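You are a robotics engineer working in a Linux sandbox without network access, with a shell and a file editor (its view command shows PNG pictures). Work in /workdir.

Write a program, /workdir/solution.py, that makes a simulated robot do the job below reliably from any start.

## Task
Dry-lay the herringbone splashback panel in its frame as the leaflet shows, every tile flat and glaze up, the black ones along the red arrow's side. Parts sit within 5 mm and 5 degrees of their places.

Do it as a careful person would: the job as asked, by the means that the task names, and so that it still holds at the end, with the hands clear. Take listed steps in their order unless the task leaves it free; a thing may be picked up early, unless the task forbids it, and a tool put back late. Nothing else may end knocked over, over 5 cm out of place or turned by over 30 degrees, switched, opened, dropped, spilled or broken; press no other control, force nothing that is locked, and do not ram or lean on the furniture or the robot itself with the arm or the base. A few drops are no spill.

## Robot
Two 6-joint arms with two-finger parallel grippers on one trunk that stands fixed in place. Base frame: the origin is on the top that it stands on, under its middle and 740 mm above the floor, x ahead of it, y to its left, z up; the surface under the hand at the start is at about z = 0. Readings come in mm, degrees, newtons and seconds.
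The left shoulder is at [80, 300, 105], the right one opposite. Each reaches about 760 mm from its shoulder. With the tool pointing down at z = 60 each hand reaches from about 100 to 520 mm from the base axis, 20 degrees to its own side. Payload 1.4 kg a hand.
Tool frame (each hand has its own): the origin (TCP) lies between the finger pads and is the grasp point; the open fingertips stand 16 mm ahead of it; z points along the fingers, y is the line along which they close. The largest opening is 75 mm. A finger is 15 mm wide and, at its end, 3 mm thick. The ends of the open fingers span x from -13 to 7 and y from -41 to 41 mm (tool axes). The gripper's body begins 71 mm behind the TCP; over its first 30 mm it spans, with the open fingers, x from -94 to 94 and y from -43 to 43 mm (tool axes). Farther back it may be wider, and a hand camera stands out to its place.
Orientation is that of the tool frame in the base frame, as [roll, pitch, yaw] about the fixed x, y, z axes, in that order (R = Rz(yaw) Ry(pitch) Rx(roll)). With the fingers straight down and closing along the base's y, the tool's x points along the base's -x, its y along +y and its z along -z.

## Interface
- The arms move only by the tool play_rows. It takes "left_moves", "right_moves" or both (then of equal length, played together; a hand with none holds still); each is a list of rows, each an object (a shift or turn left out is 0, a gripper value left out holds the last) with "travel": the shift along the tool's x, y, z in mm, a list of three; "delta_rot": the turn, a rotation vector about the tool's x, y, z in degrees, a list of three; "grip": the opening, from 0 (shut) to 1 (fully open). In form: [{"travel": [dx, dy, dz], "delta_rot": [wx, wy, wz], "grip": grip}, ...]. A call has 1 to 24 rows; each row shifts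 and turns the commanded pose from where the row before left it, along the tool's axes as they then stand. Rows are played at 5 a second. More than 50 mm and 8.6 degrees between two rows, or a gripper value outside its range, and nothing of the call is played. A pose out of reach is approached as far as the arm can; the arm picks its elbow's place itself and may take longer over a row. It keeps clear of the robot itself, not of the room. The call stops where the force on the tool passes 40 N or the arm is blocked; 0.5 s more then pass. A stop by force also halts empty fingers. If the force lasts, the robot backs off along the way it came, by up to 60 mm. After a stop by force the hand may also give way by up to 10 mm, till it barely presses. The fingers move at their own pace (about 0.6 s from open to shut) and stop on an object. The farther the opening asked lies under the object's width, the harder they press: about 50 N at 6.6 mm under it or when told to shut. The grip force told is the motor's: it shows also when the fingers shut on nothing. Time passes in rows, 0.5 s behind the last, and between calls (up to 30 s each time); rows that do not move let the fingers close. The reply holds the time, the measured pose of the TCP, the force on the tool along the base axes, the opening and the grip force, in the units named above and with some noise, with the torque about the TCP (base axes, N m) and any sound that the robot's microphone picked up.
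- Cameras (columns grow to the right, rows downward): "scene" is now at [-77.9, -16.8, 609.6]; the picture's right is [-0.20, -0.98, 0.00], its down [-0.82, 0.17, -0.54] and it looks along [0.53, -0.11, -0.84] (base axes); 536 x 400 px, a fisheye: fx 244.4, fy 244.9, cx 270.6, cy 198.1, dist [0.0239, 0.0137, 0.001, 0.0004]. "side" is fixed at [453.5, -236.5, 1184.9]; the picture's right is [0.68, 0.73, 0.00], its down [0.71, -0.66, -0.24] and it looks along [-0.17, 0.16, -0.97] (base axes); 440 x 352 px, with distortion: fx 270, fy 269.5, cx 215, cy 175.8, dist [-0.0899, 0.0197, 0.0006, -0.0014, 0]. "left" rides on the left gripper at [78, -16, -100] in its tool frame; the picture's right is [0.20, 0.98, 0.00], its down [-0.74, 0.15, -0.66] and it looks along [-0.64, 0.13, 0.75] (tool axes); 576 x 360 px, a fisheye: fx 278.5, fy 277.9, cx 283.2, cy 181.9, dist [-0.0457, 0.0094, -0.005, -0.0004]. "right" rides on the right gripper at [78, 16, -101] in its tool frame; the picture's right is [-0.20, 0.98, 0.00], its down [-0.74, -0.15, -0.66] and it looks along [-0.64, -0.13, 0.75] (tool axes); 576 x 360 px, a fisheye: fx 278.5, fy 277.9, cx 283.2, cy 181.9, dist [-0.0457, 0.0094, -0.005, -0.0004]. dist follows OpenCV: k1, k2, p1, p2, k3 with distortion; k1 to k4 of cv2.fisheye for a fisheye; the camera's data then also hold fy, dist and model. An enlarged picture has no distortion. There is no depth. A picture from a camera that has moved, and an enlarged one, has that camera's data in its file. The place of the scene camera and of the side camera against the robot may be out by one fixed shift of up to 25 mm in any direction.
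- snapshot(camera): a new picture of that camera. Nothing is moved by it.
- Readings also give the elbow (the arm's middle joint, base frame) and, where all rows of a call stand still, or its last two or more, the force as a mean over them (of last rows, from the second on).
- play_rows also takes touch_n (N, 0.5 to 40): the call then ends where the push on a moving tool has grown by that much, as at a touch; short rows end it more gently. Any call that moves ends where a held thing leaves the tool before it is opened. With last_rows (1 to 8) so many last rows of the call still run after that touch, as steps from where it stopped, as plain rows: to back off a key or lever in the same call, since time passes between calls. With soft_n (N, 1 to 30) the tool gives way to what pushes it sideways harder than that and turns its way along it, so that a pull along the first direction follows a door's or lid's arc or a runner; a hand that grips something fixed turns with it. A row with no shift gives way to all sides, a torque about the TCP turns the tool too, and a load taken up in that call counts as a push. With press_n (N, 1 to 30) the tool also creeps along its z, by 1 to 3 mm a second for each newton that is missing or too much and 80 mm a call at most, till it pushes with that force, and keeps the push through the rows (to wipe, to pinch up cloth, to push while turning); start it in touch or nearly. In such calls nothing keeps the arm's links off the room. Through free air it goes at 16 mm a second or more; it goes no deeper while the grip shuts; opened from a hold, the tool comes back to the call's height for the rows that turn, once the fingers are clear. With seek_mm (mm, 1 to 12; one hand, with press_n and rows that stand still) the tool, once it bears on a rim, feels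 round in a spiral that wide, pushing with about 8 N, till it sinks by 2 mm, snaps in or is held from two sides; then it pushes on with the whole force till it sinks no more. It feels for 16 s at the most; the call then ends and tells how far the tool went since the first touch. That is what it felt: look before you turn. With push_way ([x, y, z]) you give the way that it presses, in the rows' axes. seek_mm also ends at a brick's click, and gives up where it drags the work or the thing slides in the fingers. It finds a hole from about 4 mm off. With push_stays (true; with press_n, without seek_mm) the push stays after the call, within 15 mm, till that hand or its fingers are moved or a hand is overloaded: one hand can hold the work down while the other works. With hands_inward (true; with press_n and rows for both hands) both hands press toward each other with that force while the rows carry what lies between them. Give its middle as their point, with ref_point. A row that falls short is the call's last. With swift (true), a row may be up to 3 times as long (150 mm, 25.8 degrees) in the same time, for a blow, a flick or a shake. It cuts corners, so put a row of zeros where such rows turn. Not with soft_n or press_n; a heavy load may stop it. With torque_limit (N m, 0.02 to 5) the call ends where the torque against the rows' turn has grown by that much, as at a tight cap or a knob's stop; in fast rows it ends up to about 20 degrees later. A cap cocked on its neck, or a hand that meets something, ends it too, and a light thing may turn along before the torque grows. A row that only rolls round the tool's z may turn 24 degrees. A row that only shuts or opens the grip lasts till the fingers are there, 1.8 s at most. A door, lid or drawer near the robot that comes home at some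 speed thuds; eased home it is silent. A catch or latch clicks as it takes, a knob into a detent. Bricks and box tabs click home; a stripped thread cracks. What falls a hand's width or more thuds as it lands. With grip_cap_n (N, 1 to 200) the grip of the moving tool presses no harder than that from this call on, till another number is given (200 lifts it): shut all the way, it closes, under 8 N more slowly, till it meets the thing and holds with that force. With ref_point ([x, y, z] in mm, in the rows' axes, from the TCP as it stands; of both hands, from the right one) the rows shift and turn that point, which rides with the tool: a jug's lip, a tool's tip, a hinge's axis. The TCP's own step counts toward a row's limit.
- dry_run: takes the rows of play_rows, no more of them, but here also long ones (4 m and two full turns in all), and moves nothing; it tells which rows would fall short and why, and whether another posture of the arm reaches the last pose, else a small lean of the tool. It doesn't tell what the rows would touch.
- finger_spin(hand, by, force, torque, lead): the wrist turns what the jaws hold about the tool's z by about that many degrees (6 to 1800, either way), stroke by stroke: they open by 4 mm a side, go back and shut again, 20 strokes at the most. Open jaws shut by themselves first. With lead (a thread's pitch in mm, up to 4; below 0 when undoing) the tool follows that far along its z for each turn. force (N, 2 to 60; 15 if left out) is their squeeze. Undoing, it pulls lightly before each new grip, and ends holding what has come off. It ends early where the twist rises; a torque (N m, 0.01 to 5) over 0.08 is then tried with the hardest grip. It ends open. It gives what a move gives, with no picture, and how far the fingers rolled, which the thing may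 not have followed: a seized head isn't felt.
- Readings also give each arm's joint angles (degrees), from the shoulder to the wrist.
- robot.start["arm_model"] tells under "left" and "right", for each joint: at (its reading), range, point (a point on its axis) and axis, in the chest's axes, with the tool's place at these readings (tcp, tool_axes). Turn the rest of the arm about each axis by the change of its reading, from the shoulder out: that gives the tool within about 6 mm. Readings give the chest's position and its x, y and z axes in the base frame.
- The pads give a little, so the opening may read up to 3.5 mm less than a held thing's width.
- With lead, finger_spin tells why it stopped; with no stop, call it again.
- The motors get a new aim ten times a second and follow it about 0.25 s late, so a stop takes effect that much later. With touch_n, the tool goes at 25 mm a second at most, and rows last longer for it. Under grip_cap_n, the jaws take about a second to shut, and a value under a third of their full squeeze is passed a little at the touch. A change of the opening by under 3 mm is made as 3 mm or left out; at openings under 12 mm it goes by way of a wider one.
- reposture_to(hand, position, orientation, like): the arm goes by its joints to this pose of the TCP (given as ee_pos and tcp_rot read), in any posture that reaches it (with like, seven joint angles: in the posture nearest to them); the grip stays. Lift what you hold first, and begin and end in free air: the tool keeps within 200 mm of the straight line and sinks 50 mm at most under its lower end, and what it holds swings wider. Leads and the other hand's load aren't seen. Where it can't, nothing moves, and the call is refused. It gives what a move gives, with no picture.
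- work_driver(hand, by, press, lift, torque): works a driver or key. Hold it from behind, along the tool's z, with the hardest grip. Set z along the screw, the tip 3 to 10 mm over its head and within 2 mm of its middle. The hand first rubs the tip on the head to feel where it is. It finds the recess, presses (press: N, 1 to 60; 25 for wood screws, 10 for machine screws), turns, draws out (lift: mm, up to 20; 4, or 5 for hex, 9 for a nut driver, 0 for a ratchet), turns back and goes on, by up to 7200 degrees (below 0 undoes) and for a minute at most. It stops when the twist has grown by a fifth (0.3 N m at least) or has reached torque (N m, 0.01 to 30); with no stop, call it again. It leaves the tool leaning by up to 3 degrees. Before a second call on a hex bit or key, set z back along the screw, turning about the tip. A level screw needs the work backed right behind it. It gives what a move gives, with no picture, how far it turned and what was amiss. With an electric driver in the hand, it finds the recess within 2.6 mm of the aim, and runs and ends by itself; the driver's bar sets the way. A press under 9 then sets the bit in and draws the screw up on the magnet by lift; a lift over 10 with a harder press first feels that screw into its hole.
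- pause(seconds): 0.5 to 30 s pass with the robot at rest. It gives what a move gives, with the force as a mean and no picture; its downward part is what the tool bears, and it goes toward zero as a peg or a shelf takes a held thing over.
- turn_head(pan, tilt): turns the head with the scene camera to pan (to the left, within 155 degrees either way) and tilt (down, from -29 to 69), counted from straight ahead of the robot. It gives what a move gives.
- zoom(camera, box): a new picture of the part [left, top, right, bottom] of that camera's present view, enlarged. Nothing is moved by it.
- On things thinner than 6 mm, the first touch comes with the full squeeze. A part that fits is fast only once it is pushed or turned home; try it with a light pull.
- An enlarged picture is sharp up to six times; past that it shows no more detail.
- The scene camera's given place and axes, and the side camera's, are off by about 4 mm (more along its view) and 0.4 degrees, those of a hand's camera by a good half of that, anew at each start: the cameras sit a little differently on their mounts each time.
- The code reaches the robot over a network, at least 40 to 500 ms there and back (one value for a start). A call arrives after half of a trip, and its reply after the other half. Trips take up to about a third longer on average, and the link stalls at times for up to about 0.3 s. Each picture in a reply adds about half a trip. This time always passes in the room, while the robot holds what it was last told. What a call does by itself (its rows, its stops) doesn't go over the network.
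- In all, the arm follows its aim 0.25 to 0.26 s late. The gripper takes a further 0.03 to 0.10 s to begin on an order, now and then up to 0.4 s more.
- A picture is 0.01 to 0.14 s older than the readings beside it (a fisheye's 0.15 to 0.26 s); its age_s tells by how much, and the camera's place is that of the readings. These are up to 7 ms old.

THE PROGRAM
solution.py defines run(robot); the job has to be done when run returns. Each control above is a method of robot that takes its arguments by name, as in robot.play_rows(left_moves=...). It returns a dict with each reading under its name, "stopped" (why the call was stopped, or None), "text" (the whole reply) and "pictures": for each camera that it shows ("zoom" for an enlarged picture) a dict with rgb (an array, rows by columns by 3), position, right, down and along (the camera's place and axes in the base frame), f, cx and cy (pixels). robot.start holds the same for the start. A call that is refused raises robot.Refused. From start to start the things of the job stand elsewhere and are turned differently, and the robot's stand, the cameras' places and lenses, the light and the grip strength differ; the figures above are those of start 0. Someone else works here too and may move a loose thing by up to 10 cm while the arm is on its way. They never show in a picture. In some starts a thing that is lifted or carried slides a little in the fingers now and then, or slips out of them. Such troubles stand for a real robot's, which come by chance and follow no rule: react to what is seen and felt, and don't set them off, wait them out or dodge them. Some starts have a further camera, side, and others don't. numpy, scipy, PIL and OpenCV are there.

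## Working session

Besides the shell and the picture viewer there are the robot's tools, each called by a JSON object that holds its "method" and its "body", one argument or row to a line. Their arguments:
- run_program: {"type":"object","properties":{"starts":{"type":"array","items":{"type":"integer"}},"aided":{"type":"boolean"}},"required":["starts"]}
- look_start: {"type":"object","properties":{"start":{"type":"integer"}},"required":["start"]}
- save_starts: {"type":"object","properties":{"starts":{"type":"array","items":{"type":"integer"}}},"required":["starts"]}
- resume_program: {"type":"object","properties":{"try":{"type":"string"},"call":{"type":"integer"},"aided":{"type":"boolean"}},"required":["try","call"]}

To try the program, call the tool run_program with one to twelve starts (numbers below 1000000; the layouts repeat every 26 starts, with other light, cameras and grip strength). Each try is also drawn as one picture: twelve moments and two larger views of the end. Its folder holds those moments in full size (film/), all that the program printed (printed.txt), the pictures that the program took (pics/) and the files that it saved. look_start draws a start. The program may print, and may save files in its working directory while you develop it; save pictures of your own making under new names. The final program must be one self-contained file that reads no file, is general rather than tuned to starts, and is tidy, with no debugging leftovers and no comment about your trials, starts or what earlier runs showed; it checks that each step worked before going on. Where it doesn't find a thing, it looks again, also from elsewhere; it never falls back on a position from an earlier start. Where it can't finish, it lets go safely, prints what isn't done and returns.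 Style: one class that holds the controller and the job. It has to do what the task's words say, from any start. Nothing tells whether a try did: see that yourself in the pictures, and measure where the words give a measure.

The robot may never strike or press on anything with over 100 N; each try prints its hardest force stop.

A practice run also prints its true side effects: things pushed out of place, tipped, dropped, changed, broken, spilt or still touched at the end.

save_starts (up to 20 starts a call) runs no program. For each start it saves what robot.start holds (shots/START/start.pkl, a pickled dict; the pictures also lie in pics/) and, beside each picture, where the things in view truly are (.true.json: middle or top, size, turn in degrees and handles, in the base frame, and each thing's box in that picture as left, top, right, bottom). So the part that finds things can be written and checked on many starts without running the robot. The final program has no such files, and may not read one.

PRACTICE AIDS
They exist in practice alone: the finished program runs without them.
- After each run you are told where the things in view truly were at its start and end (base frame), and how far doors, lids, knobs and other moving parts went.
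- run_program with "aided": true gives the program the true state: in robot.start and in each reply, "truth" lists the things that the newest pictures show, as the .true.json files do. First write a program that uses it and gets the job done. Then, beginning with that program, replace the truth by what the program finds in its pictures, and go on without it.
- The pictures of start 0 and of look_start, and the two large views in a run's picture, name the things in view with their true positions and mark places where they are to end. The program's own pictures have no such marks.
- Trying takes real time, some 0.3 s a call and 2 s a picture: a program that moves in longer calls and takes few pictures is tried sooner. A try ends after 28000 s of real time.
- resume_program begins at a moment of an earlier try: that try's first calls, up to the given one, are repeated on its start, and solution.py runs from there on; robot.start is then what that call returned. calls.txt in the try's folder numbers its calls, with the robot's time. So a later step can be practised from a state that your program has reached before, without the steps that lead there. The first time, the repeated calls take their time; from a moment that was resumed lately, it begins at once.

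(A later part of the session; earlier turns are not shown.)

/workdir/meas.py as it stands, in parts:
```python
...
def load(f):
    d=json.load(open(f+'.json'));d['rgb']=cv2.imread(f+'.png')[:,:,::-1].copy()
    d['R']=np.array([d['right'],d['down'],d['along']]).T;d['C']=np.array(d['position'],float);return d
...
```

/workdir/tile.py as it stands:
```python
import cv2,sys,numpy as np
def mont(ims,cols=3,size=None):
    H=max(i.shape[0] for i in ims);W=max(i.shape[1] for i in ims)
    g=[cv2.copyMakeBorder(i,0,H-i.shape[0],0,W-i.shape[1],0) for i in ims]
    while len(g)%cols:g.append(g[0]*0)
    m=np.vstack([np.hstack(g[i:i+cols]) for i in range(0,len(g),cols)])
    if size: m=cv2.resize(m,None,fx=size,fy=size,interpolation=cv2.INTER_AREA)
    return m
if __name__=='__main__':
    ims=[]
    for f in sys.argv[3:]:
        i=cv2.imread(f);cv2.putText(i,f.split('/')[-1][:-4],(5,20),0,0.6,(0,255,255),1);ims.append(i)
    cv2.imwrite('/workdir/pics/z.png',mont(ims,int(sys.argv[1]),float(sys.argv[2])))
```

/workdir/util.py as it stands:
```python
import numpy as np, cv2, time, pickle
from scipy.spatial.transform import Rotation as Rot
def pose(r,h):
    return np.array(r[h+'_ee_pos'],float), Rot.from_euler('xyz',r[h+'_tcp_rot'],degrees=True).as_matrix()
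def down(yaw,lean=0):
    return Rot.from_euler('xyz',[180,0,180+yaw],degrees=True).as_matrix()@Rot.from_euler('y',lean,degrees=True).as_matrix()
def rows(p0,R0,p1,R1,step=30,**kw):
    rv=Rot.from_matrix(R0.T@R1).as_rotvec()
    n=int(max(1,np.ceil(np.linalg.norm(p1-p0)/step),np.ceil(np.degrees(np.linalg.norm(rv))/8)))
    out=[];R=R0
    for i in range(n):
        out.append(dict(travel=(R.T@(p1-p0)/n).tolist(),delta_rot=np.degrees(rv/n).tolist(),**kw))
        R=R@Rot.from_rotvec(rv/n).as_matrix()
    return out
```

```bash
cd /workdir; cat > m2.py <<'E'
import pickle,cv2,numpy as np
from tile import mont
def proj(p,P):
    R=np.array([p['right'],p['down'],p['along']]).T;c=(P-p['position'])@R
    r=np.hypot(c[...,0],c[...,1])+1e-9
    if p.get('model')=='fisheye':
        th=np.arctan2(r,c[...,2]);k=p['dist'];td=th*(1+k[0]*th**2+k[1]*th**4+k[2]*th**6+k[3]*th**8)
    else:
        th=r/c[...,2];k=p['dist'];td=th*(1+k[0]*th**2+k[1]*th**4)
    return p['f']*td*c[...,0]/r+p['cx'],p['fy']*td*c[...,1]/r+p['cy']
ims=[]
for s,z in ((3,0),(3,-740),(24,0),(24,-740),(21,0),(21,-740)):
    d=pickle.load(open(f'shots/{s}/start.pkl','rb'));p=d['pictures']['scene']
    X,Y=np.meshgrid(np.arange(1500,-700,-5.),np.arange(1500,-1100,-5.),indexing='ij')
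    u,v=proj(p,np.stack([X,Y,X*0+z],-1))
    im=cv2.remap(p['rgb'][:,:,::-1].copy(),u.astype('f4'),v.astype('f4'),1)
    for y in range(-1000,1501,250): cv2.line(im,((1500-y)//5,0),((1500-y)//5,440),(0,255,255) if y==0 else (255,200,0),1)
    for x in range(-500,1501,500): cv2.line(im,(0,(1500-x)//5),(520,(1500-x)//5),(0,255,255) if x==0 else (255,200,0),1)
    ims.append(im)
cv2.imwrite('pics/z.png',mont([ims[i] for i in (0,2,4,1,3,5)],3))
E
python3 m2.py
```

```text
(no output)
```

View /workdir/pics/z.png

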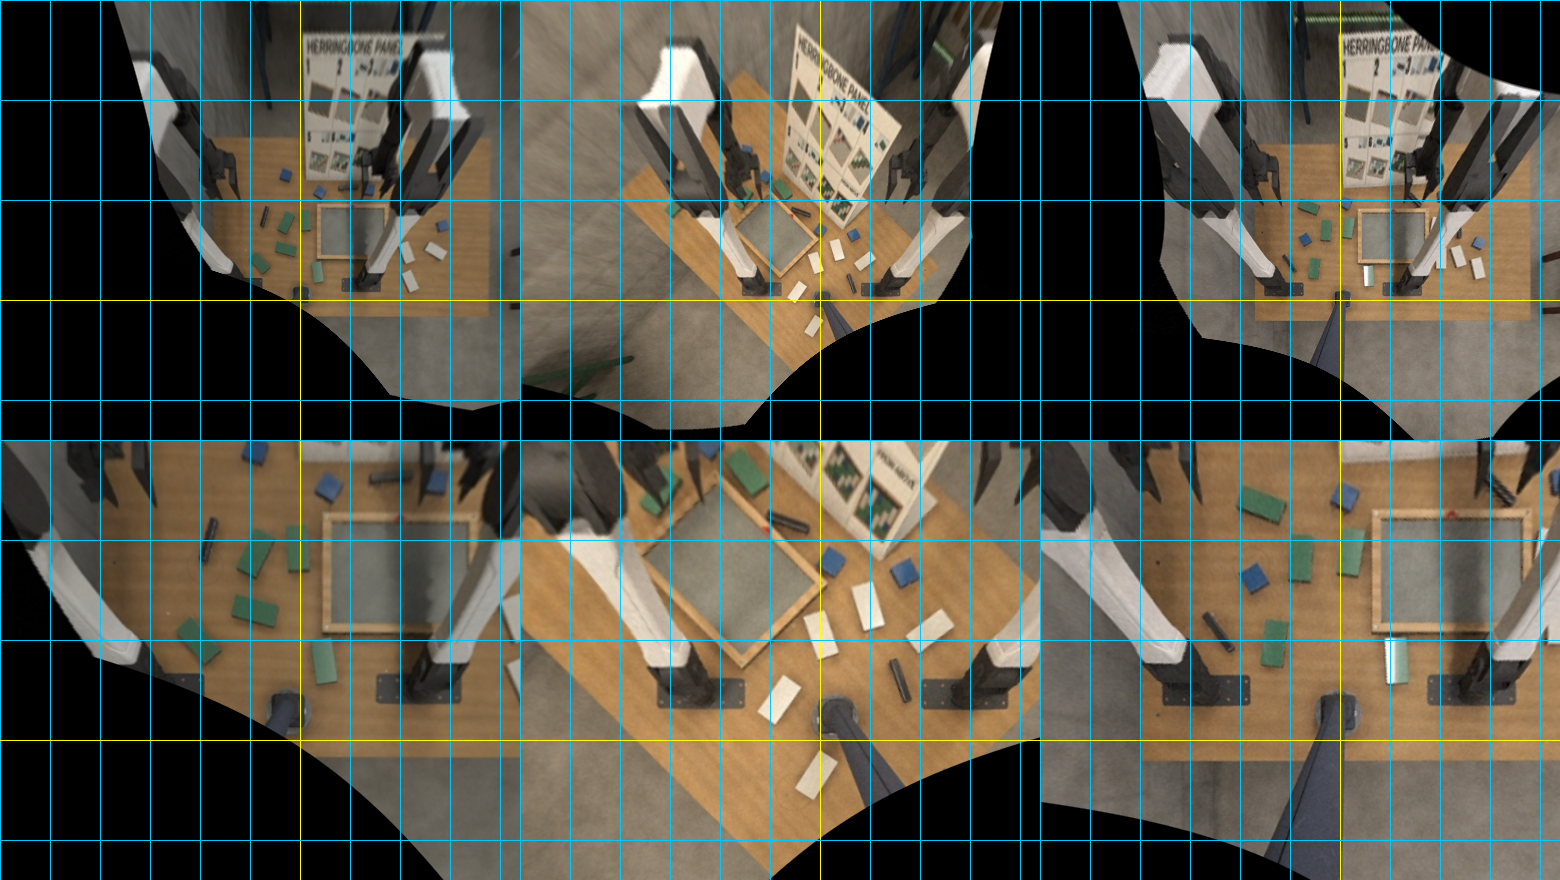

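```bash
cd /workdir; cat util.py > solution.py; cat >> solution.py <<'E'
def proj(p,P):
    R=np.array([p['right'],p['down'],p['along']]).T;c=(np.array(P,float)-p['position'])@R
    r=np.hypot(c[...,0],c[...,1])+1e-9
    th=np.arctan2(r,c[...,2]);k=p['dist'];td=th*(1+k[0]*th**2+k[1]*th**4+k[2]*th**6+k[3]*th**8)
    return np.stack([p['f']*td*c[...,0]/r+p['cx'],p['fy']*td*c[...,1]/r+p['cy']],-1)
def run(robot):
    r=robot.start
    mv={}
    for h,s in (('left',1),('right',-1)):
        p,R=pose(r,h)
        a=np.radians(65)*s
        p1=np.array([60+190*np.cos(a),300*s+190*np.sin(a),120]);R1=down(65*s)
        n=16
        rv=Rot.from_matrix(R.T@R1).as_rotvec();out=[]
        for i in range(n):
            out.append(dict(travel=(R.T@(p1-p)/n).tolist(),delta_rot=np.degrees(rv/n).tolist()))
            R=R@Rot.from_rotvec(rv/n).as_matrix()
        mv[h+'_moves']=out
    r=robot.play_rows(**mv)
    print(r['left_ee_pos'],r['right_ee_pos'],r['left_joint angles'],[k for k in r if 'reach' in k])
    robot.turn_head(pan=0,tilt=69)
    r=robot.snapshot(camera='scene');p=r['pictures']['scene']
    data={'native':r,'zooms':[],'start_truth':robot.start['truth']}
    for (x0,x1,y0,y1) in ((0,720,250,900),(0,720,-330,330),(0,720,-900,-250),(-300,300,-330,330)):
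        uv=proj(p,[[x,y,0] for x in(x0,(x0+x1)/2,x1) for y in (y0,(y0+y1)/2,y1)])
        b=[*np.maximum(uv.min(0),0),*np.minimum(uv.max(0),[536,400])]
        z=robot.zoom(camera='scene',box=[int(v) for v in b])
        data['zooms'].append(z)
    pickle.dump(data,open('data.pkl','wb'))
E
```

```text
(no output)
```

{"method": "run_program", "body": {
  "starts": [24],
  "aided": true
}}

```text
start 24: the program ran to its end; ended at 9 s after 7 calls; force stops 0; side effects: none; picture: runs/008_start24/film.png
truly, at the start (base frame, mm): black pencil tile middle [442.0, 102.0, 8.0], turned 71.0 degrees; black pencil tile middle [87.0, -150.0, 8.0], turned 20.0 degrees; black pencil tile middle [657.0, 628.0, 8.0], turned -75.0 degrees; square blue tile middle [330.0, -161.0, 6.0], turned -152.0 degrees; white tile middle [190.0, 28.0, 6.0], turned 19.0 degrees; white tile middle [255.0, -77.0, 6.0], turned 16.0 degrees; square blue tile middle [355.0, 4.0, 6.0], turned 56.0 degrees; green tile middle [606.0, 416.0, 6.0], turned -55.0 degrees; green tile middle [556.0, 195.0, 6.0], turned -142.0 degrees; green tile middle [465.0, 726.0, 6.0], turned -44.0 degrees; green tile middle [524.0, 524.0, 6.0], turned -31.0 degrees; white tile middle [-125.0, 38.0, 6.0], turned 147.0 degrees; white tile middle [200.0, -217.0, 6.0], turned 127.0 degrees; white tile middle [44.0, 121.0, 6.0], turned -35.0 degrees; square blue tile middle [746.0, 375.0, 6.0], turned -107.0 degrees; square blue tile middle [618.0, 280.0, 6.0], turned -129.0 degrees
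truly, at the end (base frame, mm): black pencil tile middle [442.0, 102.0, 8.0], turned 71.0 degrees; black pencil tile middle [87.0, -150.0, 8.0], turned 20.0 degrees; black pencil tile middle [657.0, 628.0, 8.0], turned -75.0 degrees; square blue tile middle [330.0, -161.0, 6.0], turned -152.0 degrees; white tile middle [190.0, 28.0, 6.0], turned 19.0 degrees; white tile middle [255.0, -77.0, 6.0], turned 16.0 degrees; square blue tile middle [355.0, 4.0, 6.0], turned 56.0 degrees; green tile middle [606.0, 416.0, 6.0], turned -55.0 degrees; green tile middle [556.0, 195.0, 6.0], turned -142.0 degrees; green tile middle [465.0, 726.0, 6.0], turned -44.0 degrees; green tile middle [524.0, 524.0, 6.0], turned -31.0 degrees; white tile middle [-125.0, 38.0, 6.0], turned 147.0 degrees; white tile middle [200.0, -217.0, 6.0], turned 127.0 degrees; white tile middle [44.0, 121.0, 6.0], turned -35.0 degrees; square blue tile middle [746.0, 375.0, 6.0], turned -107.0 degrees; square blue tile middle [618.0, 280.0, 6.0], turned -129.0 degrees
[139.9, 473.1, 119.6] [140.4, -473.1, 119.9] [-65.1, -8.2, 0.0, 113.4, 74.7, 90.1, -0.2] []
```

```bash
cd /workdir; ls runs/008_start24; python3 tile.py 3 0.9 runs/008_start24/pics/00[1-9]_scene.png runs/008_start24/pics/*zoom.png; grep -o '"f": [0-9.]*' runs/008_start24/pics/*zoom.json
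```

```text
calls.txt
data.pkl
film
film.png
pics
printed.txt
solution.py
runs/008_start24/pics/005_zoom.json:"f": 356.1
runs/008_start24/pics/006_zoom.json:"f": 429.9
runs/008_start24/pics/007_zoom.json:"f": 356.6
runs/008_start24/pics/008_zoom.json:"f": 377.8
```

View /workdir/pics/z.png

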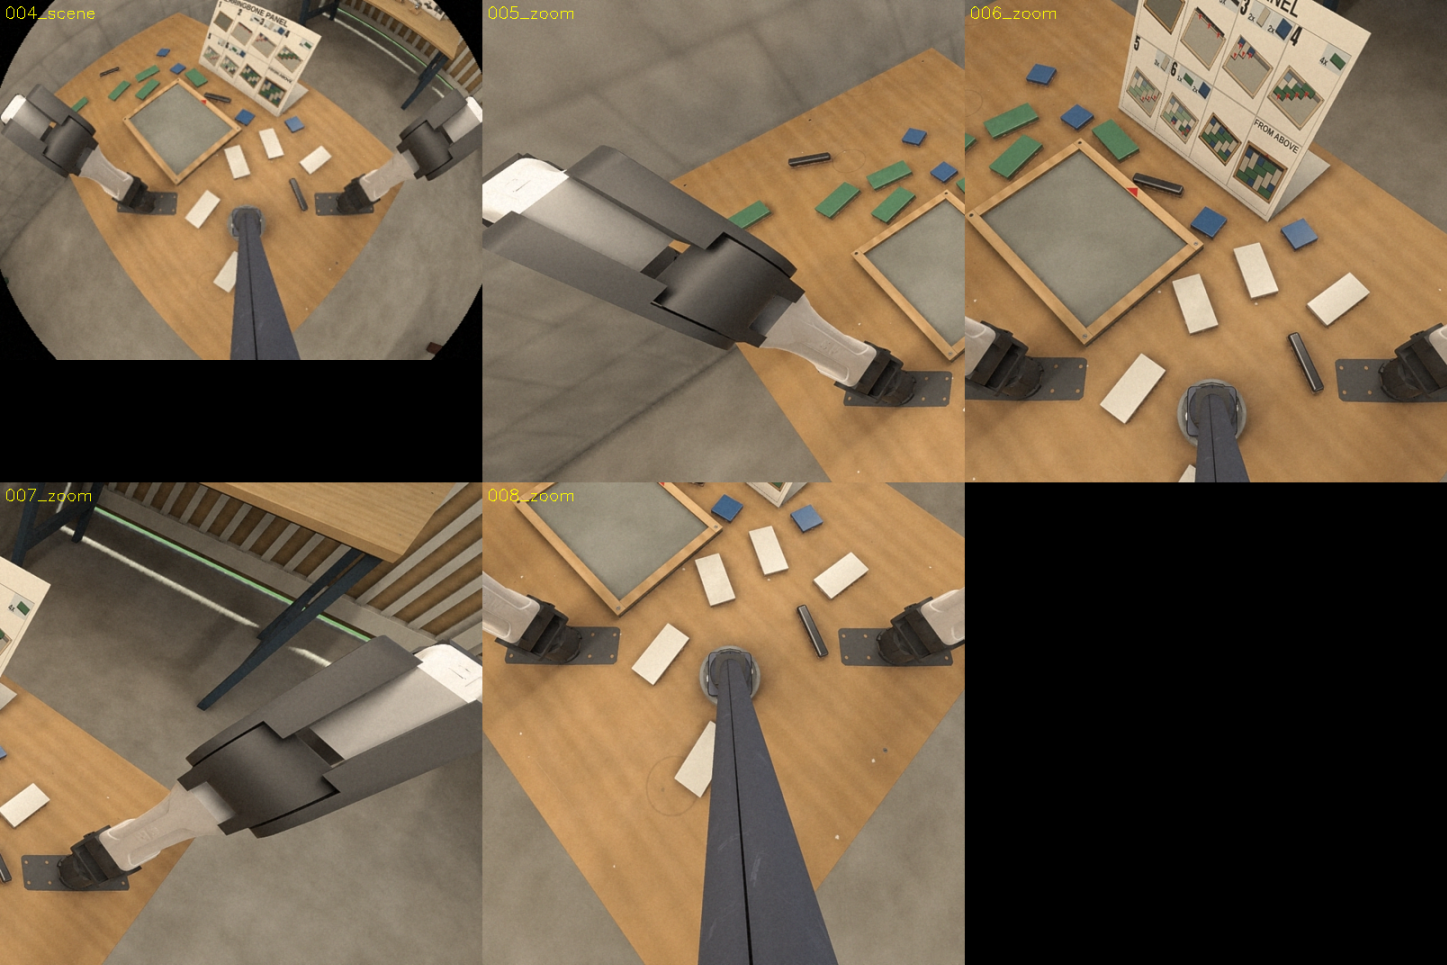

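```bash
cd /workdir; cat > reach.py <<'E'
import numpy as np,pickle,json,glob,cv2
from util import down
np.set_printoptions(precision=1,suppress=True,linewidth=200)
LO=np.array([-148,-88,2,-88,2,-118.]);HI=np.array([173,118,175,88,178,118.])
def ik(side,p,R):
    # side +1 left
    W=p+R@np.array([-44,0,-166.3])-np.array([60,300*side,105.])
    az=np.arctan2(W[1],W[0]);c,s=np.cos(az),np.sin(az)
    Rl=np.array([[c,s,0],[-s,c,0],[0,0,1]])@R
    a=Rl[:,2];th=np.arctan2(a[0],a[2])%(2*np.pi)
    r=np.hypot(W[0],W[1])-20-74*np.sin(th);z=W[2]-74*np.cos(th)
    d=np.hypot(r,z);L1,L2=264,np.hypot(245,60)
    if d>L1+L2-3:return None
    e=np.arccos((d*d-L1*L1-L2*L2)/(2*L1*L2))
    q2=np.arctan2(r,z)-np.arctan2(L2*np.sin(e),L1+L2*np.cos(e));q3=e+np.arctan2(60,245)
    b=np.array([np.cos(th),0,-np.sin(th)])
    q5=np.pi/2+side*np.arcsin(a[1])*-1
    q6=np.arctan2(b@Rl[:,1],b@Rl[:,0])*side*-1
    q=np.degrees([-side*az,q2,q3,th-q2-q3,q5,q6])
    return q
def ok(q,m=2): return q is not None and (q>LO+m).all() and (q<HI-m).all()
def truth(s):
    T={}
    for f in glob.glob(f'shots/{s}/pics/*.true.json'):
        for t in json.load(open(f))['things']: T[(t['name'],tuple(t['centre']))]=t
    return list(T.values())
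if __name__=='__main__':
  from util import pose
  d=pickle.load(open('shots/5/start.pkl','rb'))
  for h,s in (('left',1),('right',-1)): print(ik(s,*pose(d,h)),d[h+'_joint angles'])
  print(ik(-1,np.array([415.,-379.7,28.6]),down(90)))
  for s in range(26):
    out=[]
    for t in truth(s):
        best=(99,)
        for side in (1,-1):
            for k in range(0,360,90 if 'blue' in t['name'] else 180):
                for lean in sorted(range(-60,65,5),key=abs):
                    if ok(ik(side,np.array([*t['centre'][:2],24]),down(t['yaw']+k,lean))):
                        best=min(best,(abs(lean),lean,side));break
        r=min(np.hypot(t['centre'][0]-60,t['centre'][1]-300*sd) for sd in (1,-1))
        if best[0]>0 or r<170: out.append(f"{t['name'][:8]}@{t['centre'][:2]} r{r:.0f} lean{best[1:]}")
    print(s,out)
E
python3 reach.py
```

```text
[-62.2  21.3  82.4  75.9  89.6  62.1] [-62.2, 21.2, 0.0, 82.6, 75.8, 90.4, -62.1]
[ 0.4 26.3 73.8 81.6 90.2 -0.4] [0.4, 26.4, 0.0, 73.7, 81.6, 89.8, 0.4]
[ -5.7  21.8 100.8  57.5  90.   95.7]
0 ['black pe@[501.0, -72.0] r496 lean(-10, -1)', 'white ti@[599.0, -468.0] r565 lean(25, -1)', 'green ti@[207.0, 283.0] r148 lean(0, 1)', 'square b@[551.0, 311.0] r491 lean(-5, 1)']
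1 ['black pe@[75.0, -143.0] r158 lean(0, -1)', 'black pe@[407.0, 651.0] r494 lean(-10, 1)', 'square b@[557.0, 21.0] r570 lean(-30, 1)', 'white ti@[520.0, -130.0] r490 lean(-5, -1)', 'green ti@[351.0, 798.0] r577 lean()', 'square b@[521.0, 595.0] r547 lean(10, 1)']
2 ['green ti@[597.0, 454.0] r559 lean(-25, 1)', 'white ti@[131.0, -186.0] r134 lean(0, -1)']
3 ['black pe@[581.0, -556.0] r580 lean()', 'white ti@[464.0, -573.0] r488 lean(-10, -1)', 'green ti@[167.0, 211.0] r139 lean(0, 1)', 'square b@[603.0, 82.0] r585 lean(-30, 1)', 'square b@[518.0, -89.0] r504 lean(-10, -1)']
4 ['black pe@[353.0, -712.0] r506 lean(-15, -1)', 'white ti@[504.0, -657.0] r570 lean(-30, -1)']
5 ['black pe@[161.0, 423.0] r159 lean(0, 1)', 'square b@[484.0, -5.0] r517 lean(5, -1)', 'green ti@[536.0, 668.0] r602 lean(-35, 1)']
6 ['square b@[514.0, -718.0] r617 lean(-40, -1)', 'square b@[523.0, -611.0] r558 lean(20, -1)', 'green ti@[452.0, -19.0] r482 lean(-5, -1)', 'square b@[569.0, 74.0] r557 lean(-25, 1)']
7 ['black pe@[386.0, 718.0] r530 lean(-20, 1)', 'white ti@[503.0, -25.0] r521 lean(15, -1)', 'green ti@[578.0, 576.0] r587 lean(-30, 1)', 'green ti@[246.0, 758.0] r494 lean(-10, 1)']
8 ['black pe@[445.0, -618.0] r499 lean(-10, -1)', 'square b@[622.0, -461.0] r585 lean(-30, -1)', 'green ti@[464.0, 23.0] r490 lean(-10, 1)', 'green ti@[115.0, 143.0] r166 lean(0, -1)', 'white ti@[365.0, -724.0] r522 lean(-15, -1)']
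9 ['black pe@[161.0, 194.0] r146 lean(0, 1)', 'square b@[521.0, -187.0] r475 lean(-5, -1)', 'square b@[582.0, -105.0] r557 lean(20, -1)', 'green ti@[408.0, 703.0] r532 lean(15, 1)', 'white ti@[190.0, -225.0] r150 lean(0, -1)', 'square b@[535.0, 576.0] r549 lean(-25, 1)']
10 ['square b@[507.0, -630.0] r556 lean(-25, -1)', 'white ti@[301.0, -726.0] r489 lean(-10, -1)', 'white ti@[550.0, -520.0] r537 lean(-25, -1)', 'square b@[584.0, 157.0] r543 lean(15, 1)']
11 ['white ti@[488.0, -37.0] r502 lean(-10, -1)', 'white ti@[85.0, -136.0] r166 lean(0, -1)', 'square b@[501.0, 680.0] r582 lean(-35, 1)']
12 ['black pe@[504.0, -486.0] r481 lean(-5, -1)', 'square b@[504.0, -680.0] r584 lean(-30, -1)', 'white ti@[410.0, -774.0] r589 lean()', 'green ti@[594.0, 11.0] r607 lean(-40, -1)']
13 ['black pe@[447.0, -680.0] r542 lean(-25, -1)', 'black pe@[503.0, 47.0] r510 lean(-15, 1)', 'square b@[486.0, -568.0] r503 lean(-10, -1)', 'green ti@[582.0, 168.0] r538 lean(-20, 1)', 'white ti@[126.0, -424.0] r140 lean(0, -1)', 'square b@[197.0, 272.0] r140 lean(0, 1)']
14 ['black pe@[542.0, -491.0] r518 lean(-15, -1)', 'black pe@[554.0, 381.0] r501 lean(5, 1)', 'white ti@[182.0, -397.0] r156 lean(0, -1)', 'white ti@[145.0, -175.0] r151 lean(0, -1)', 'square b@[578.0, 235.0] r522 lean(-15, 1)']
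15 ['square b@[542.0, -503.0] r523 lean(-15, -1)', 'white ti@[426.0, -586.0] r464 lean(-5, -1)', 'white ti@[410.0, -744.0] r565 lean(-35, -1)', 'square b@[590.0, 141.0] r553 lean(-25, 1)', 'square b@[506.0, -34.0] r519 lean(-15, -1)']
16 ['black pe@[455.0, 718.0] r575 lean(-30, 1)', 'white ti@[573.0, -37.0] r576 lean(-40, -1)', 'green ti@[358.0, 683.0] r485 lean(-5, 1)', 'green ti@[329.0, 817.0] r583 lean()', 'white ti@[63.0, -134.0] r166 lean(0, -1)', 'white ti@[1.0, 153.0] r158 lean(0, -1)', 'square b@[530.0, 621.0] r569 lean(-30, 1)']
17 ['square b@[580.0, -48.0] r578 lean(-30, -1)', 'green ti@[293.0, 770.0] r525 lean(5, 1)', 'square b@[492.0, 552.0] r500 lean(-10, 1)', 'square b@[586.0, 631.0] r621 lean(-40, 1)']
18 ['black pe@[519.0, -15.0] r540 lean(10, -1)', 'square b@[604.0, -365.0] r548 lean(-20, -1)', 'white ti@[190.0, -275.0] r132 lean(0, -1)', 'white ti@[158.0, -421.0] r156 lean(0, -1)']
19 ['black pe@[130.0, 385.0] r110 lean(0, 1)', 'white ti@[540.0, -487.0] r515 lean(-15, -1)', 'white ti@[203.0, -369.0] r159 lean(0, -1)']
20 ['white ti@[509.0, 9.0] r535 lean(15, -1)', 'square b@[594.0, -212.0] r541 lean(10, -1)', 'green ti@[575.0, 600.0] r596 lean(-50, 1)']
21 ['black pe@[187.0, 268.0] r131 lean(0, 1)', 'square b@[523.0, -502.0] r505 lean(5, -1)', 'white ti@[513.0, -620.0] r555 lean(-25, -1)']
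22 ['black pe@[268.0, 735.0] r482 lean(-5, 1)', 'square b@[533.0, 1.0] r560 lean(-25, -1)', 'green ti@[276.0, 838.0] r580 lean()', 'square b@[532.0, 636.0] r579 lean(-30, 1)', 'square b@[384.0, 771.0] r572 lean(-30, 1)']
23 ['square b@[607.0, -15.0] r617 lean(-45, -1)', 'square b@[479.0, -1.0] r515 lean(5, 1)', 'white ti@[203.0, -211.0] r168 lean(0, -1)']
24 ['black pe@[87.0, -150.0] r152 lean(0, -1)', 'black pe@[657.0, 628.0] r681 lean()', 'green ti@[606.0, 416.0] r558 lean(30, 1)', 'green ti@[556.0, 195.0] r507 lean(-15, 1)', 'green ti@[465.0, 726.0] r588 lean()', 'green ti@[524.0, 524.0] r515 lean(-15, 1)', 'white ti@[200.0, -217.0] r163 lean(0, -1)', 'square b@[746.0, 375.0] r690 lean(-60, 1)', 'square b@[618.0, 280.0] r558 lean(-30, 1)']
25 ['square b@[407.0, -749.0] r567 lean(-25, -1)', 'green ti@[100.0, 163.0] r143 lean(0, -1)', 'white ti@[224.0, -755.0] r484 lean(-5, -1)', 'white ti@[655.0, -542.0] r642 lean()', 'square b@[566.0, 99.0] r544 lean(15, 1)']/workdir/reach.py:14: RuntimeWarning: invalid value encountered in arccos
  e=np.arccos((d*d-L1*L1-L2*L2)/(2*L1*L2))
```

```bash
cd /workdir
cat > vis.py <<'E'
import numpy as np, cv2, json
from scipy.spatial.transform import Rotation
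np.set_printoptions(precision=2,suppress=True,linewidth=180)
def rotvec(v): return cv2.Rodrigues(np.asarray(v,float))[0]
def se3(R=None,p=(0,0,0)):
    T=np.eye(4)
    if R is not None: T[:3,:3]=R
    T[:3,3]=p;return T
def inv(T): return se3(T[:3,:3].T,-T[:3,:3].T@T[:3,3])
def apply(T,P): return np.asarray(P,float)@T[:3,:3].T+T[:3,3]
def flat(x,y,yaw,z=0.): return se3(rotvec([0,0,np.radians(yaw)]),(x,y,z))
def step(v): return se3(rotvec(v[3:]),v[:3])
def log(T): return np.r_[T[:3,3],Rotation.from_matrix(T[:3,:3]).as_rotvec()]
def yaw_of(T): return np.degrees(np.arctan2(T[1,0],T[0,0]))
def view_of(p):
    R=np.array([p['right'],p['down'],p['along']],float).T
    u,_,vt=np.linalg.svd(R)
    return dict(rgb=np.asarray(p['rgb'],np.float32),f=p['f'],fy=p.get('fy',p['f']),cx=p['cx'],cy=p['cy'],dist=p.get('dist'),T=se3(u@vt,p['position']))
def load(f):
    d=json.load(open(f+'.json'));d['rgb']=cv2.imread(f+'.png')[:,:,::-1];return view_of(d)
def pix(v,c):
    if v['dist'] is None:
        z=np.maximum(c[...,2],1e-3);x,y=c[...,0]/z,c[...,1]/z
    else:
        r=np.hypot(c[...,0],c[...,1])+1e-9;th=np.arctan2(r,c[...,2]);k=v['dist']
        s=th*(1+k[0]*th**2+k[1]*th**4+k[2]*th**6+k[3]*th**8)/r;x,y=c[...,0]*s,c[...,1]*s
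    return np.stack([v['f']*x+v['cx'],v['fy']*y+v['cy']],-1)
# glaze caps: half length, half width, top, cap bottom, edge radius
CAP={'white':[50.5,24.5,12,8,1.2],'green':[50.5,24.5,12,8,1.2],'blue':[24.5,24.5,12,8,1.2],'black':[50.5,9.5,16,7,5.]}
FR=dict(hx=115.5,hy=157.,board=8.,top=14.,w=20.,r=0.5)
def signal(name,rgb):
    L=np.log(np.maximum(rgb,0)+12);r,g,b=L[...,0],L[...,1],L[...,2]
    if name=='green': return 1.5*(g-np.maximum(r,b))
    if name=='blue': return b-np.maximum(r,g)
    if name=='white': return L.min(-1)
    if name=='black': return -0.6*L.max(-1)
    if name=='wood': return r-b
    if name=='batten': return 2*g
SIDES=[(np.array(n,float),np.array(t,float)) for n,t in (((1,0,0),(0,1,0)),((0,1,0),(1,0,0)),((-1,0,0),(0,1,0)),((0,-1,0),(1,0,0)))]
def rim(n,t,h,half,top,bottom,r,eye,gap):
    """silhouette points of a cap edge whose outward normal is n"""
    dn,du=eye@n-h,eye[2]-top
    near=dn>0
    if near: o,z=h,bottom
    else:
        d=np.hypot(dn,du);o,z=h-r+r*du/d,top-r-r*dn/d
    k=max(2,int(2*half/gap));s=np.linspace(-half,half,k)
    return n*o+s[:,None]*t+[0,0,z],near
def outline(kind,eye,gap=3.):
    out=[]
    for i,(n,t) in enumerate(SIDES):
        if kind=='frame':
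            h,half=(FR['hx'],FR['hy']) if i%2==0 else (FR['hy'],FR['hx'])
            P,near=rim(-n,t,-h,half-4,FR['top'],FR['board'],FR['r'],eye,gap)
            out.append((P,t,-n,'wood',('in',i,near)))
            P,near=rim(n,t,h+FR['w'],half+FR['w']-4,FR['top'],FR['board'],FR['r'],eye,gap)
            out.append((P,t,n,'wood' if near else 'batten',('out',i,near)))
        else:
            a,b,top,bot,r=CAP[kind]
            h,half=(a,b) if i%2==0 else (b,a)
            P,near=rim(n,t,h,half-r-1.5,top,bot,r,eye,gap*(0.5 if half<12 else 1))
            out.append((P,t,n,kind,(kind,i,near)))
    return out
def edges(v,kind,Tcb,reach,gap=3.):
    """Tcb body in camera. returns dict of arrays"""
    eye=inv(Tcb)[:3,3];res=[]
    H,W=v['rgb'].shape[:2]
    for P,t,n,sig,tag in outline(kind,eye,gap):
        c=apply(Tcb,P);u=pix(v,c);tt=pix(v,apply(Tcb,P+t))-u
        scale=v['f']/np.maximum(c[:,2],1)
        tt/=np.linalg.norm(tt,axis=1,keepdims=True)+1e-9;nn=np.c_[-tt[:,1],tt[:,0]]
        nn*=np.sign(((pix(v,apply(Tcb,P+n))-u)*nn).sum(1))[:,None]
        ok=(c[:,2]>20)&(u>3).all(1)&(u[:,0]<W-4)&(u[:,1]<H-4)
        if not ok.any(): continue
        P,u,tt,nn,scale=P[ok],u[ok],tt[ok],nn[ok],scale[ok]
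        rp=max(2.5,reach*np.median(scale));ds=max(0.5,rp/24);m=int(rp/ds)+5
        s=np.arange(-m,m+1)*ds
        prof=0
        for a in (-2,-1,0,1,2):
            q=(u+a*tt)[:,None]+s[None,:,None]*nn[:,None]
            prof=prof+cv2.remap(v['rgb'],q[...,0].astype('f4'),q[...,1].astype('f4'),cv2.INTER_LINEAR,borderMode=cv2.BORDER_REPLICATE)/5
        g=signal(sig,prof)
        d=np.zeros_like(g);d[:,3:-3]=(g[:,:-6]+g[:,1:-5]-g[:,5:-1]-g[:,6:])/2
        sc=d*np.exp(-0.5*(s/rp)**2)*(np.abs(s)<=rp)
        i=np.clip(sc.argmax(1),5,len(s)-6);k=np.arange(len(i));con=d[k,i]
        w=prof[k[:,None],i[:,None]+np.arange(-4,5)]
        dc=w[:,0]-w[:,-1];al=np.clip(((w-w[:,-1:])*dc[:,None]).sum(-1)/((dc*dc).sum(-1)[:,None]+1e-3),0,1)
        off=s[i]+(al.sum(1)-4.5)*ds
        good=(con>0.10)&(np.abs(s[i])<rp-ds)
        res.append(dict(P=P,n=nn,u=u+off[:,None]*nn,good=good,con=con,scale=scale,tag=[tag]*len(P)))
    if not res: return None
    return {k:(np.concatenate([r[k] for r in res]) if k!='tag' else sum((r[k] for r in res),[])) for k in res[0]}
def jac(v,Tcb,e):
    """residual px and jacobian wrt right perturbation of the body"""
    c=apply(Tcb,e['P']);u=pix(v,c);r=((u-e['u'])*e['n']).sum(1)
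    n=e['n'];g=np.c_[n[:,0],n[:,1],-(n[:,0]*c[:,0]+n[:,1]*c[:,1])/c[:,2]]*(v['f']/c[:,2:3])
    g=g@Tcb[:3,:3]
    return r,np.c_[g,np.cross(e['P'],g)]
def fit1(v,kind,Tcb,reaches=(8,5,3,2,1.2,1.2),sig=(20,20,20,.2,.2,.2)):
    T0=Tcb.copy();W=np.diag(1/np.array(sig)**2)
    for reach in reaches:
        e=edges(v,kind,Tcb,reach)
        for _ in range(4):
            r,J=jac(v,Tcb,e);s=np.maximum(0.4,reach*e['scale']/4)
            w=e['good']/(s*s+r*r)
            Tcb=Tcb@step(-np.linalg.solve((J.T*w)@J+W,(J.T*w)@r+W@log(inv(T0)@Tcb)))
    e['r']=jac(v,Tcb,e)[0]
    return Tcb,e
def draw(v,es,k=1):
    im=cv2.resize(v['rgb'][:,:,::-1].astype('u1'),None,fx=k,fy=k,interpolation=cv2.INTER_CUBIC)
    for e in es:
        for u,g,r,n in zip(e['u'],e['good'],e['r'],e['n']):
            m=u+r*n
            cv2.circle(im,tuple(int(x) for x in ((m+.5)*k-.5)*16),16,(0,255,0) if g and abs(r)<0.8 else (0,0,255) if g else (255,0,255),-1,cv2.LINE_AA,4)
    return im
def report(e):
    s=''
    for t in sorted(set(e['tag'])):
        m=np.array([x==t for x in e['tag']]);g=m&e['good']
        if g.sum()>2: rr=-e['r'][g]/e['scale'][g];s+=f"{t[0]}{t[1]}{'N' if t[2] else 'F'}:{np.median(rr):+.2f}~{np.median(abs(rr-np.median(rr))):.2f}({g.sum()}/{m.sum()}) "
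    return s
E
cat > t1.py <<'E'
from vis import *
from tile import mont
F=flat(322.5,-52,0.2)
ims=[]
for f,k,T in (('006_start18/pics/001','frame',flat(313,-51,0.2)),('005_start18/pics/011','frame',F),('007_start18/pics/009','frame',F),('005_start18/pics/016','white',flat(417,-379,0)),('005_start18/pics/021','white',flat(417,-379,0)),('007_start18/pics/024','black',flat(464,-520,9))):
    v=load('runs/'+f+'_zoom')
    T2,e=fit1(v,k,inv(v['T'])@T,(20,14,10,8,5,3,2,1.2,1.2))
    Tw=v['T']@T2;d=log(inv(T)@Tw)
    print(f,d[:3],np.degrees(d[3:]),report(e));ims.append(draw(v,[e]))
cv2.imwrite('pics/z.png',mont(ims,3))
E
python3 t1.py
```

```text
006_start18/pics/001 [ 10.46  -1.21 -14.81] [0.14 0.13 0.12] in0N:+0.51~0.19(102/102) in1N:-1.38~0.05(74/74) in2F:-0.10~0.03(102/102) in3N:+0.10~0.05(74/74) out0F:+0.17~0.03(115/115) out1F:-0.16~0.12(87/87) out2N:-0.16~0.16(115/115) out3F:+0.08~0.06(87/87) 
005_start18/pics/011 [-15.04   1.88   6.96] [0.86 1.65 0.46] in0N:-0.00~0.07(86/94) in3N:-0.00~0.03(56/63) out0F:-0.01~0.02(84/101) out3F:+0.01~0.04(51/60) 
007_start18/pics/009 [-10.27   1.82   9.39] [0.86 1.82 0.41] in0N:+0.02~0.08(63/70) in3N:+0.01~0.02(37/37) out0F:-0.00~0.04(62/78) out3F:+0.02~0.02(35/35) 
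005_start18/pics/016 [-5.86  2.76  3.24] [0.73 2.51 0.64] white0F:-0.04~0.02(14/14) white1F:+0.08~0.07(31/31) white2N:-0.03~0.07(14/14) white3F:+0.04~0.05(31/31) 
005_start18/pics/021 [-0.95 -1.79  0.75] [-0.94  1.11  1.12] white0F:+0.05~0.16(8/14) white1F:-0.01~0.02(28/31) white2F:+0.02~0.10(9/14) white3N:-0.01~0.01(31/31) 
007_start18/pics/024 [  0.09  -0.02 -17.92] [ 0.5  -0.12  0.18] black1N:+0.01~0.04(29/29) black2N:-0.00~0.04(4/4) black3F:-0.00~0.01(29/29) 
```

View /workdir/pics/z.png

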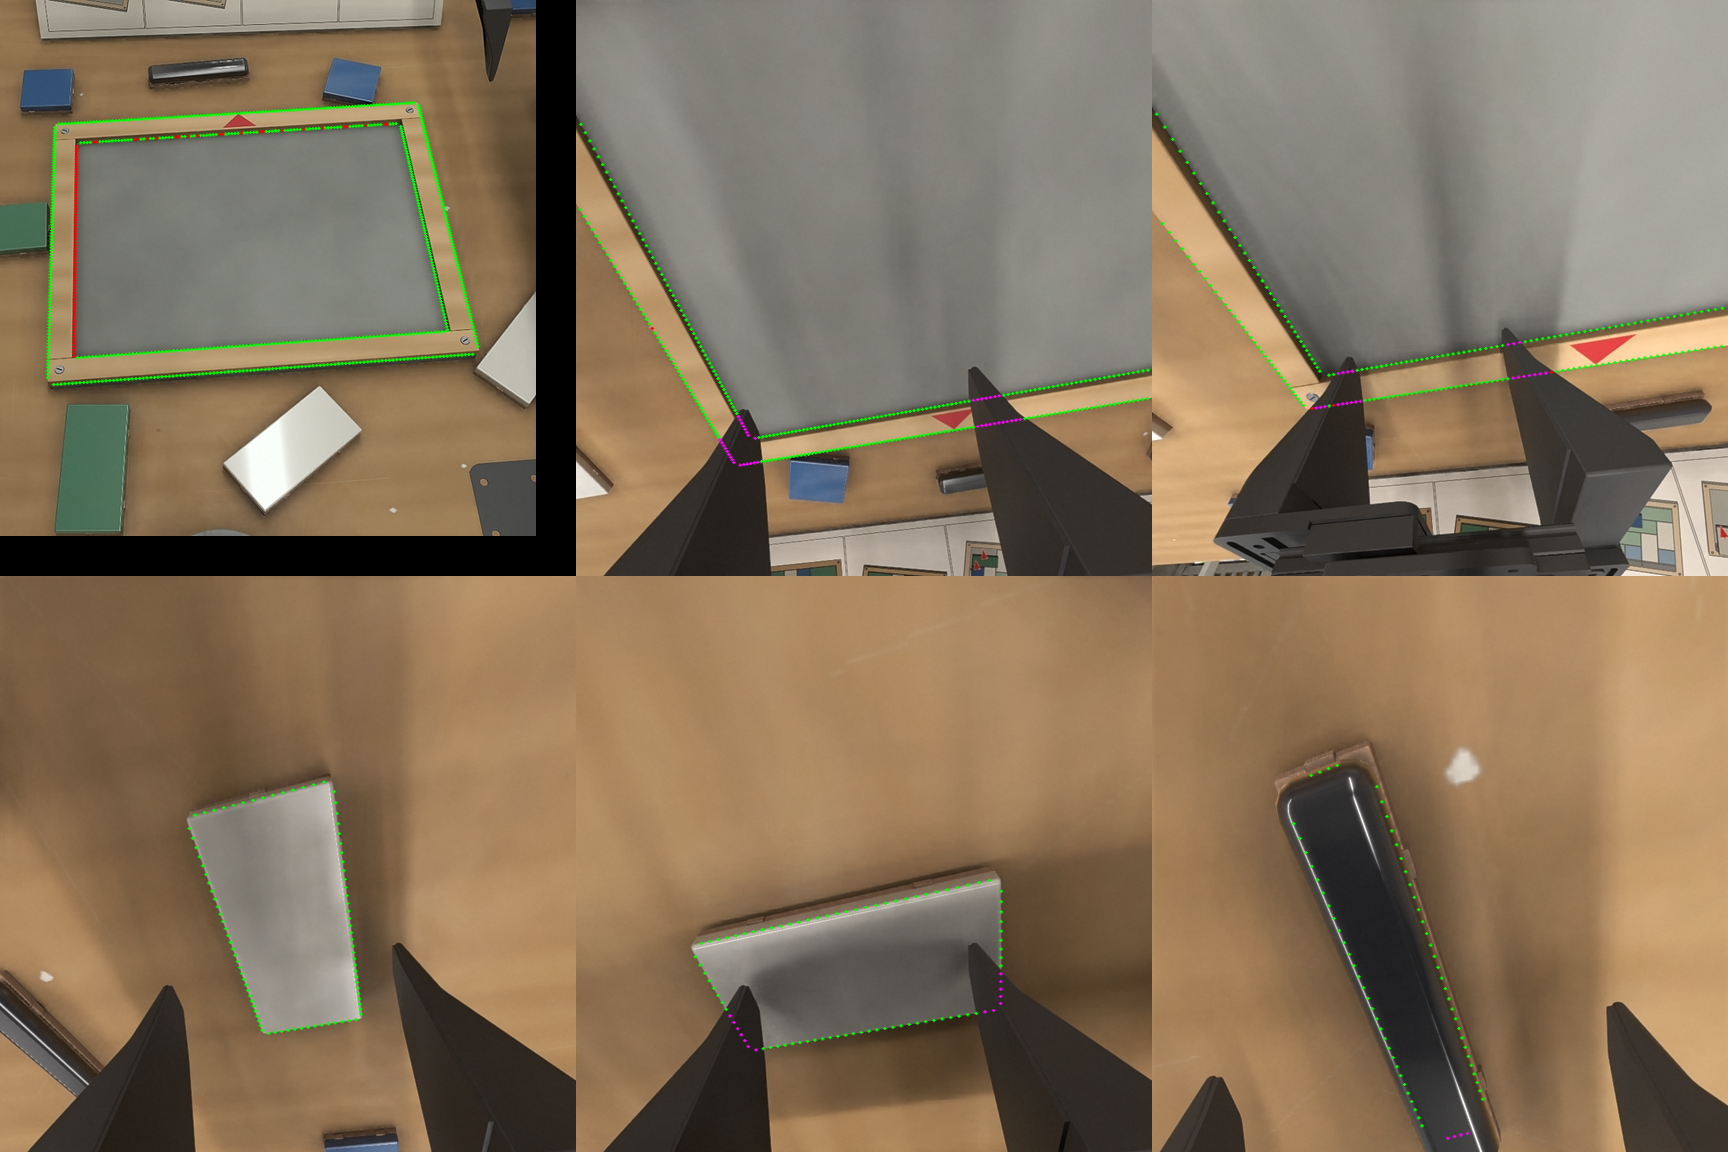

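```bash
cd /workdir; cat util.py > solution.py; cat >> solution.py <<'E'
def run(robot):
    r=robot.start
    S={'p':pose(r,'right')[0],'R':pose(r,'right')[1]};log=[]
    def go(p1,R1,step=30,extra=None):
        rr=rows(S['p'],S['R'],np.array(p1,float),R1,step)+(extra or [])
        for i in range(0,len(rr),24): r=robot.play_rows(right_moves=rr[i:i+24])
        S['p'],S['R']=np.array(p1,float),R1
        if any('reach' in k for k in r) or r['stopped']: print('short',p1,r['stopped'])
    def shot(tag,box=(110,0,466,230)):
        robot.pause(seconds=0.5)
        z=robot.zoom(camera='right',box=list(box));z.pop('truth',None)
        log.append((tag,S['p'].copy(),S['R'].copy(),z))
    for p,yaw,lean in (([330,-100,120],0,0),([330,-100,120],60,0),([330,-100,120],120,0),([300,-20,100],135,0),([300,-20,100],60,0),([300,-20,100],0,0),([300,-20,100],-50,0),([260,-150,60],-60,0),([260,-150,60],0,0),([260,-150,60],90,0),([400,-150,60],90,0),([400,-150,60],45,0),([400,-150,60],0,0),([400,-150,60],-60,0),([400,-150,60],0,-20),([400,-150,60],0,20),([330,40,60],90,0),([330,40,60],45,0),([330,40,60],0,0),([240,40,60],140,0),([240,40,60],90,0)):
        go(p,down(yaw,lean));shot('A')
    p=np.array([380,-140,55.]);go(p,down(20));shot('B0')
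    for ax in range(3):
        for d in [1]*6+[-1]*10+[1]*4:
            p=p+np.eye(3)[ax]*0.7*d;go(p,down(20));shot('B%d'%(ax+1))
    y=20
    for d in [1]*5+[-1]*8+[1]*3:
        y+=0.4*d;go(p,down(y));shot('B4')
    pickle.dump(log,open('data.pkl','wb'))
E
```

```text
(no output)
```

{"method": "run_program", "body": {
  "starts": [18],
  "aided": true
}}

```text
start 18: the program ran to its end; ended at 285 s after 294 calls; force stops 0; side effects: none; picture: runs/009_start18/film.png
truly, at the start (base frame, mm): black pencil tile middle [519.0, -15.0, 8.0], turned -88.0 degrees; black pencil tile middle [464.0, -520.0, 8.0], turned 9.0 degrees; black pencil tile middle [406.0, 297.0, 8.0], turned -34.0 degrees; square blue tile middle [604.0, -365.0, 6.0], turned -91.0 degrees; white tile middle [417.0, -379.0, 6.0], turned 0.0 degrees; white tile middle [190.0, -275.0, 6.0], turned -45.0 degrees; square blue tile middle [494.0, -168.0, 6.0], turned -110.0 degrees; green tile middle [359.0, 493.0, 6.0], turned -131.0 degrees; green tile middle [341.0, 182.0, 6.0], turned 91.0 degrees; green tile middle [172.0, 437.0, 6.0], turned -94.0 degrees; green tile middle [260.0, 315.0, 6.0], turned 109.0 degrees; white tile middle [307.0, -508.0, 6.0], turned 52.0 degrees; white tile middle [158.0, -421.0, 6.0], turned 21.0 degrees; white tile middle [117.0, -65.0, 6.0], turned 125.0 degrees; square blue tile middle [545.0, 305.0, 6.0], turned -159.0 degrees; square blue tile middle [507.0, 136.0, 6.0], turned -92.0 degrees
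truly, at the end (base frame, mm): black pencil tile middle [519.0, -15.0, 8.0], turned -88.0 degrees; black pencil tile middle [464.0, -520.0, 8.0], turned 9.0 degrees; black pencil tile middle [406.0, 297.0, 8.0], turned -34.0 degrees; square blue tile middle [604.0, -365.0, 6.0], turned -91.0 degrees; white tile middle [417.0, -379.0, 6.0], turned 0.0 degrees; white tile middle [190.0, -275.0, 6.0], turned -45.0 degrees; square blue tile middle [494.0, -168.0, 6.0], turned -110.0 degrees; green tile middle [359.0, 493.0, 6.0], turned -131.0 degrees; green tile middle [341.0, 182.0, 6.0], turned 91.0 degrees; green tile middle [172.0, 437.0, 6.0], turned -94.0 degrees; green tile middle [260.0, 315.0, 6.0], turned 109.0 degrees; white tile middle [307.0, -508.0, 6.0], turned 52.0 degrees; white tile middle [158.0, -421.0, 6.0], turned 21.0 degrees; white tile middle [117.0, -65.0, 6.0], turned 125.0 degrees; square blue tile middle [545.0, 305.0, 6.0], turned -159.0 degrees; square blue tile middle [507.0, 136.0, 6.0], turned -92.0 degrees
short [400, -150, 60] None
```

```bash
cd /workdir; python3 - <<'E'
import re
s=open('vis.py').read()
s=s.replace("""            P,near=rim(-n,t,-h,half-4,FR['top'],FR['board'],FR['r'],eye,gap)
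            out.append((P,t,-n,'wood',('in',i,near)))
            P,near=rim(n,t,h+FR['w'],half+FR['w']-4,FR['top'],FR['board'],FR['r'],eye,gap)
""","""            P,near=rim(-n,t,-h,half-4,FR['top'],FR['top'],FR['r'],eye,gap)
            out.append((P,t,-n,'batten',('in',i,near)))
            P,near=rim(n,t,h+FR['w'],half+FR['w']-4,FR['top'],FR['board'],FR['r'],eye,gap)
""").replace("if name=='batten': return 2*g","if name=='batten': return 2*r")
open('vis.py','w').write(s)
E
cat > t2.py <<'E'
from vis import *
from tile import mont
from util import pose
import pickle
F=flat(322.5,-52,0.2)
L=pickle.load(open('runs/009_start18/data.pkl','rb'))
ims=[];out=[];corr=np.eye(4)
for tag,p,R,z in L:
    v=view_of(z['pictures']['zoom'])
    if tag in('A','B0'): T2,e=fit1(v,'frame',inv(v['T'])@F,(20,14,14,10,8,5,3,2,1.2,1.2))
    else: T2,e=fit1(v,'frame',inv(v['T'])@corr@F,(3,2,1.2,1.2))
    corr=v['T']@T2@inv(F)
    rp,rR=pose(z,'right');Tt=inv(corr)@se3(rR,rp)
    out.append((tag,p,R,rp,rR,Tt,z['right_joint angles'],T2))
    er=np.degrees(Rotation.from_matrix(Tt[:3,:3]@rR.T).as_rotvec())
    if tag=='A':
        print(p,'read-cmd',rp-p,'true-read',Tt[:3,3]-rp,er,report(e)[:0]);ims.append(draw(v,[e]))
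    else:
        if tag=='B0': p0=Tt[:3,3].copy();c0=p.copy();r0=rp.copy();R0=Tt[:3,:3].copy();C0=R.copy();rR0=rR.copy()
        print(tag,p-c0,'%.1f'%np.degrees(Rotation.from_matrix(R@C0.T).as_rotvec())[2],'read',rp-r0,'%.1f'%np.degrees(Rotation.from_matrix(rR@rR0.T).as_rotvec())[2],'true',Tt[:3,3]-p0,np.degrees(Rotation.from_matrix(Tt[:3,:3]@R0.T).as_rotvec()))
pickle.dump(out,open('t2.pkl','wb'))
cv2.imwrite('pics/z.png',mont(ims,6,0.5))
E
python3 t2.py
```

```text
Traceback (most recent call last):
  File "/workdir/t2.py", line 13, in <module>
    rp,rR=pose(z,'right');Tt=inv(corr)@se3(rR,rp)
          ~~~~^^^^^^^^^^^
  File "/workdir/util.py", line 4, in pose
    return np.array(r[h+'_ee_pos'],float), Rot.from_euler('xyz',r[h+'_tcp_rot'],degrees=True).as_matrix()
                    ~^^^^^^^^^^^^^
KeyError: 'right_ee_pos'
```

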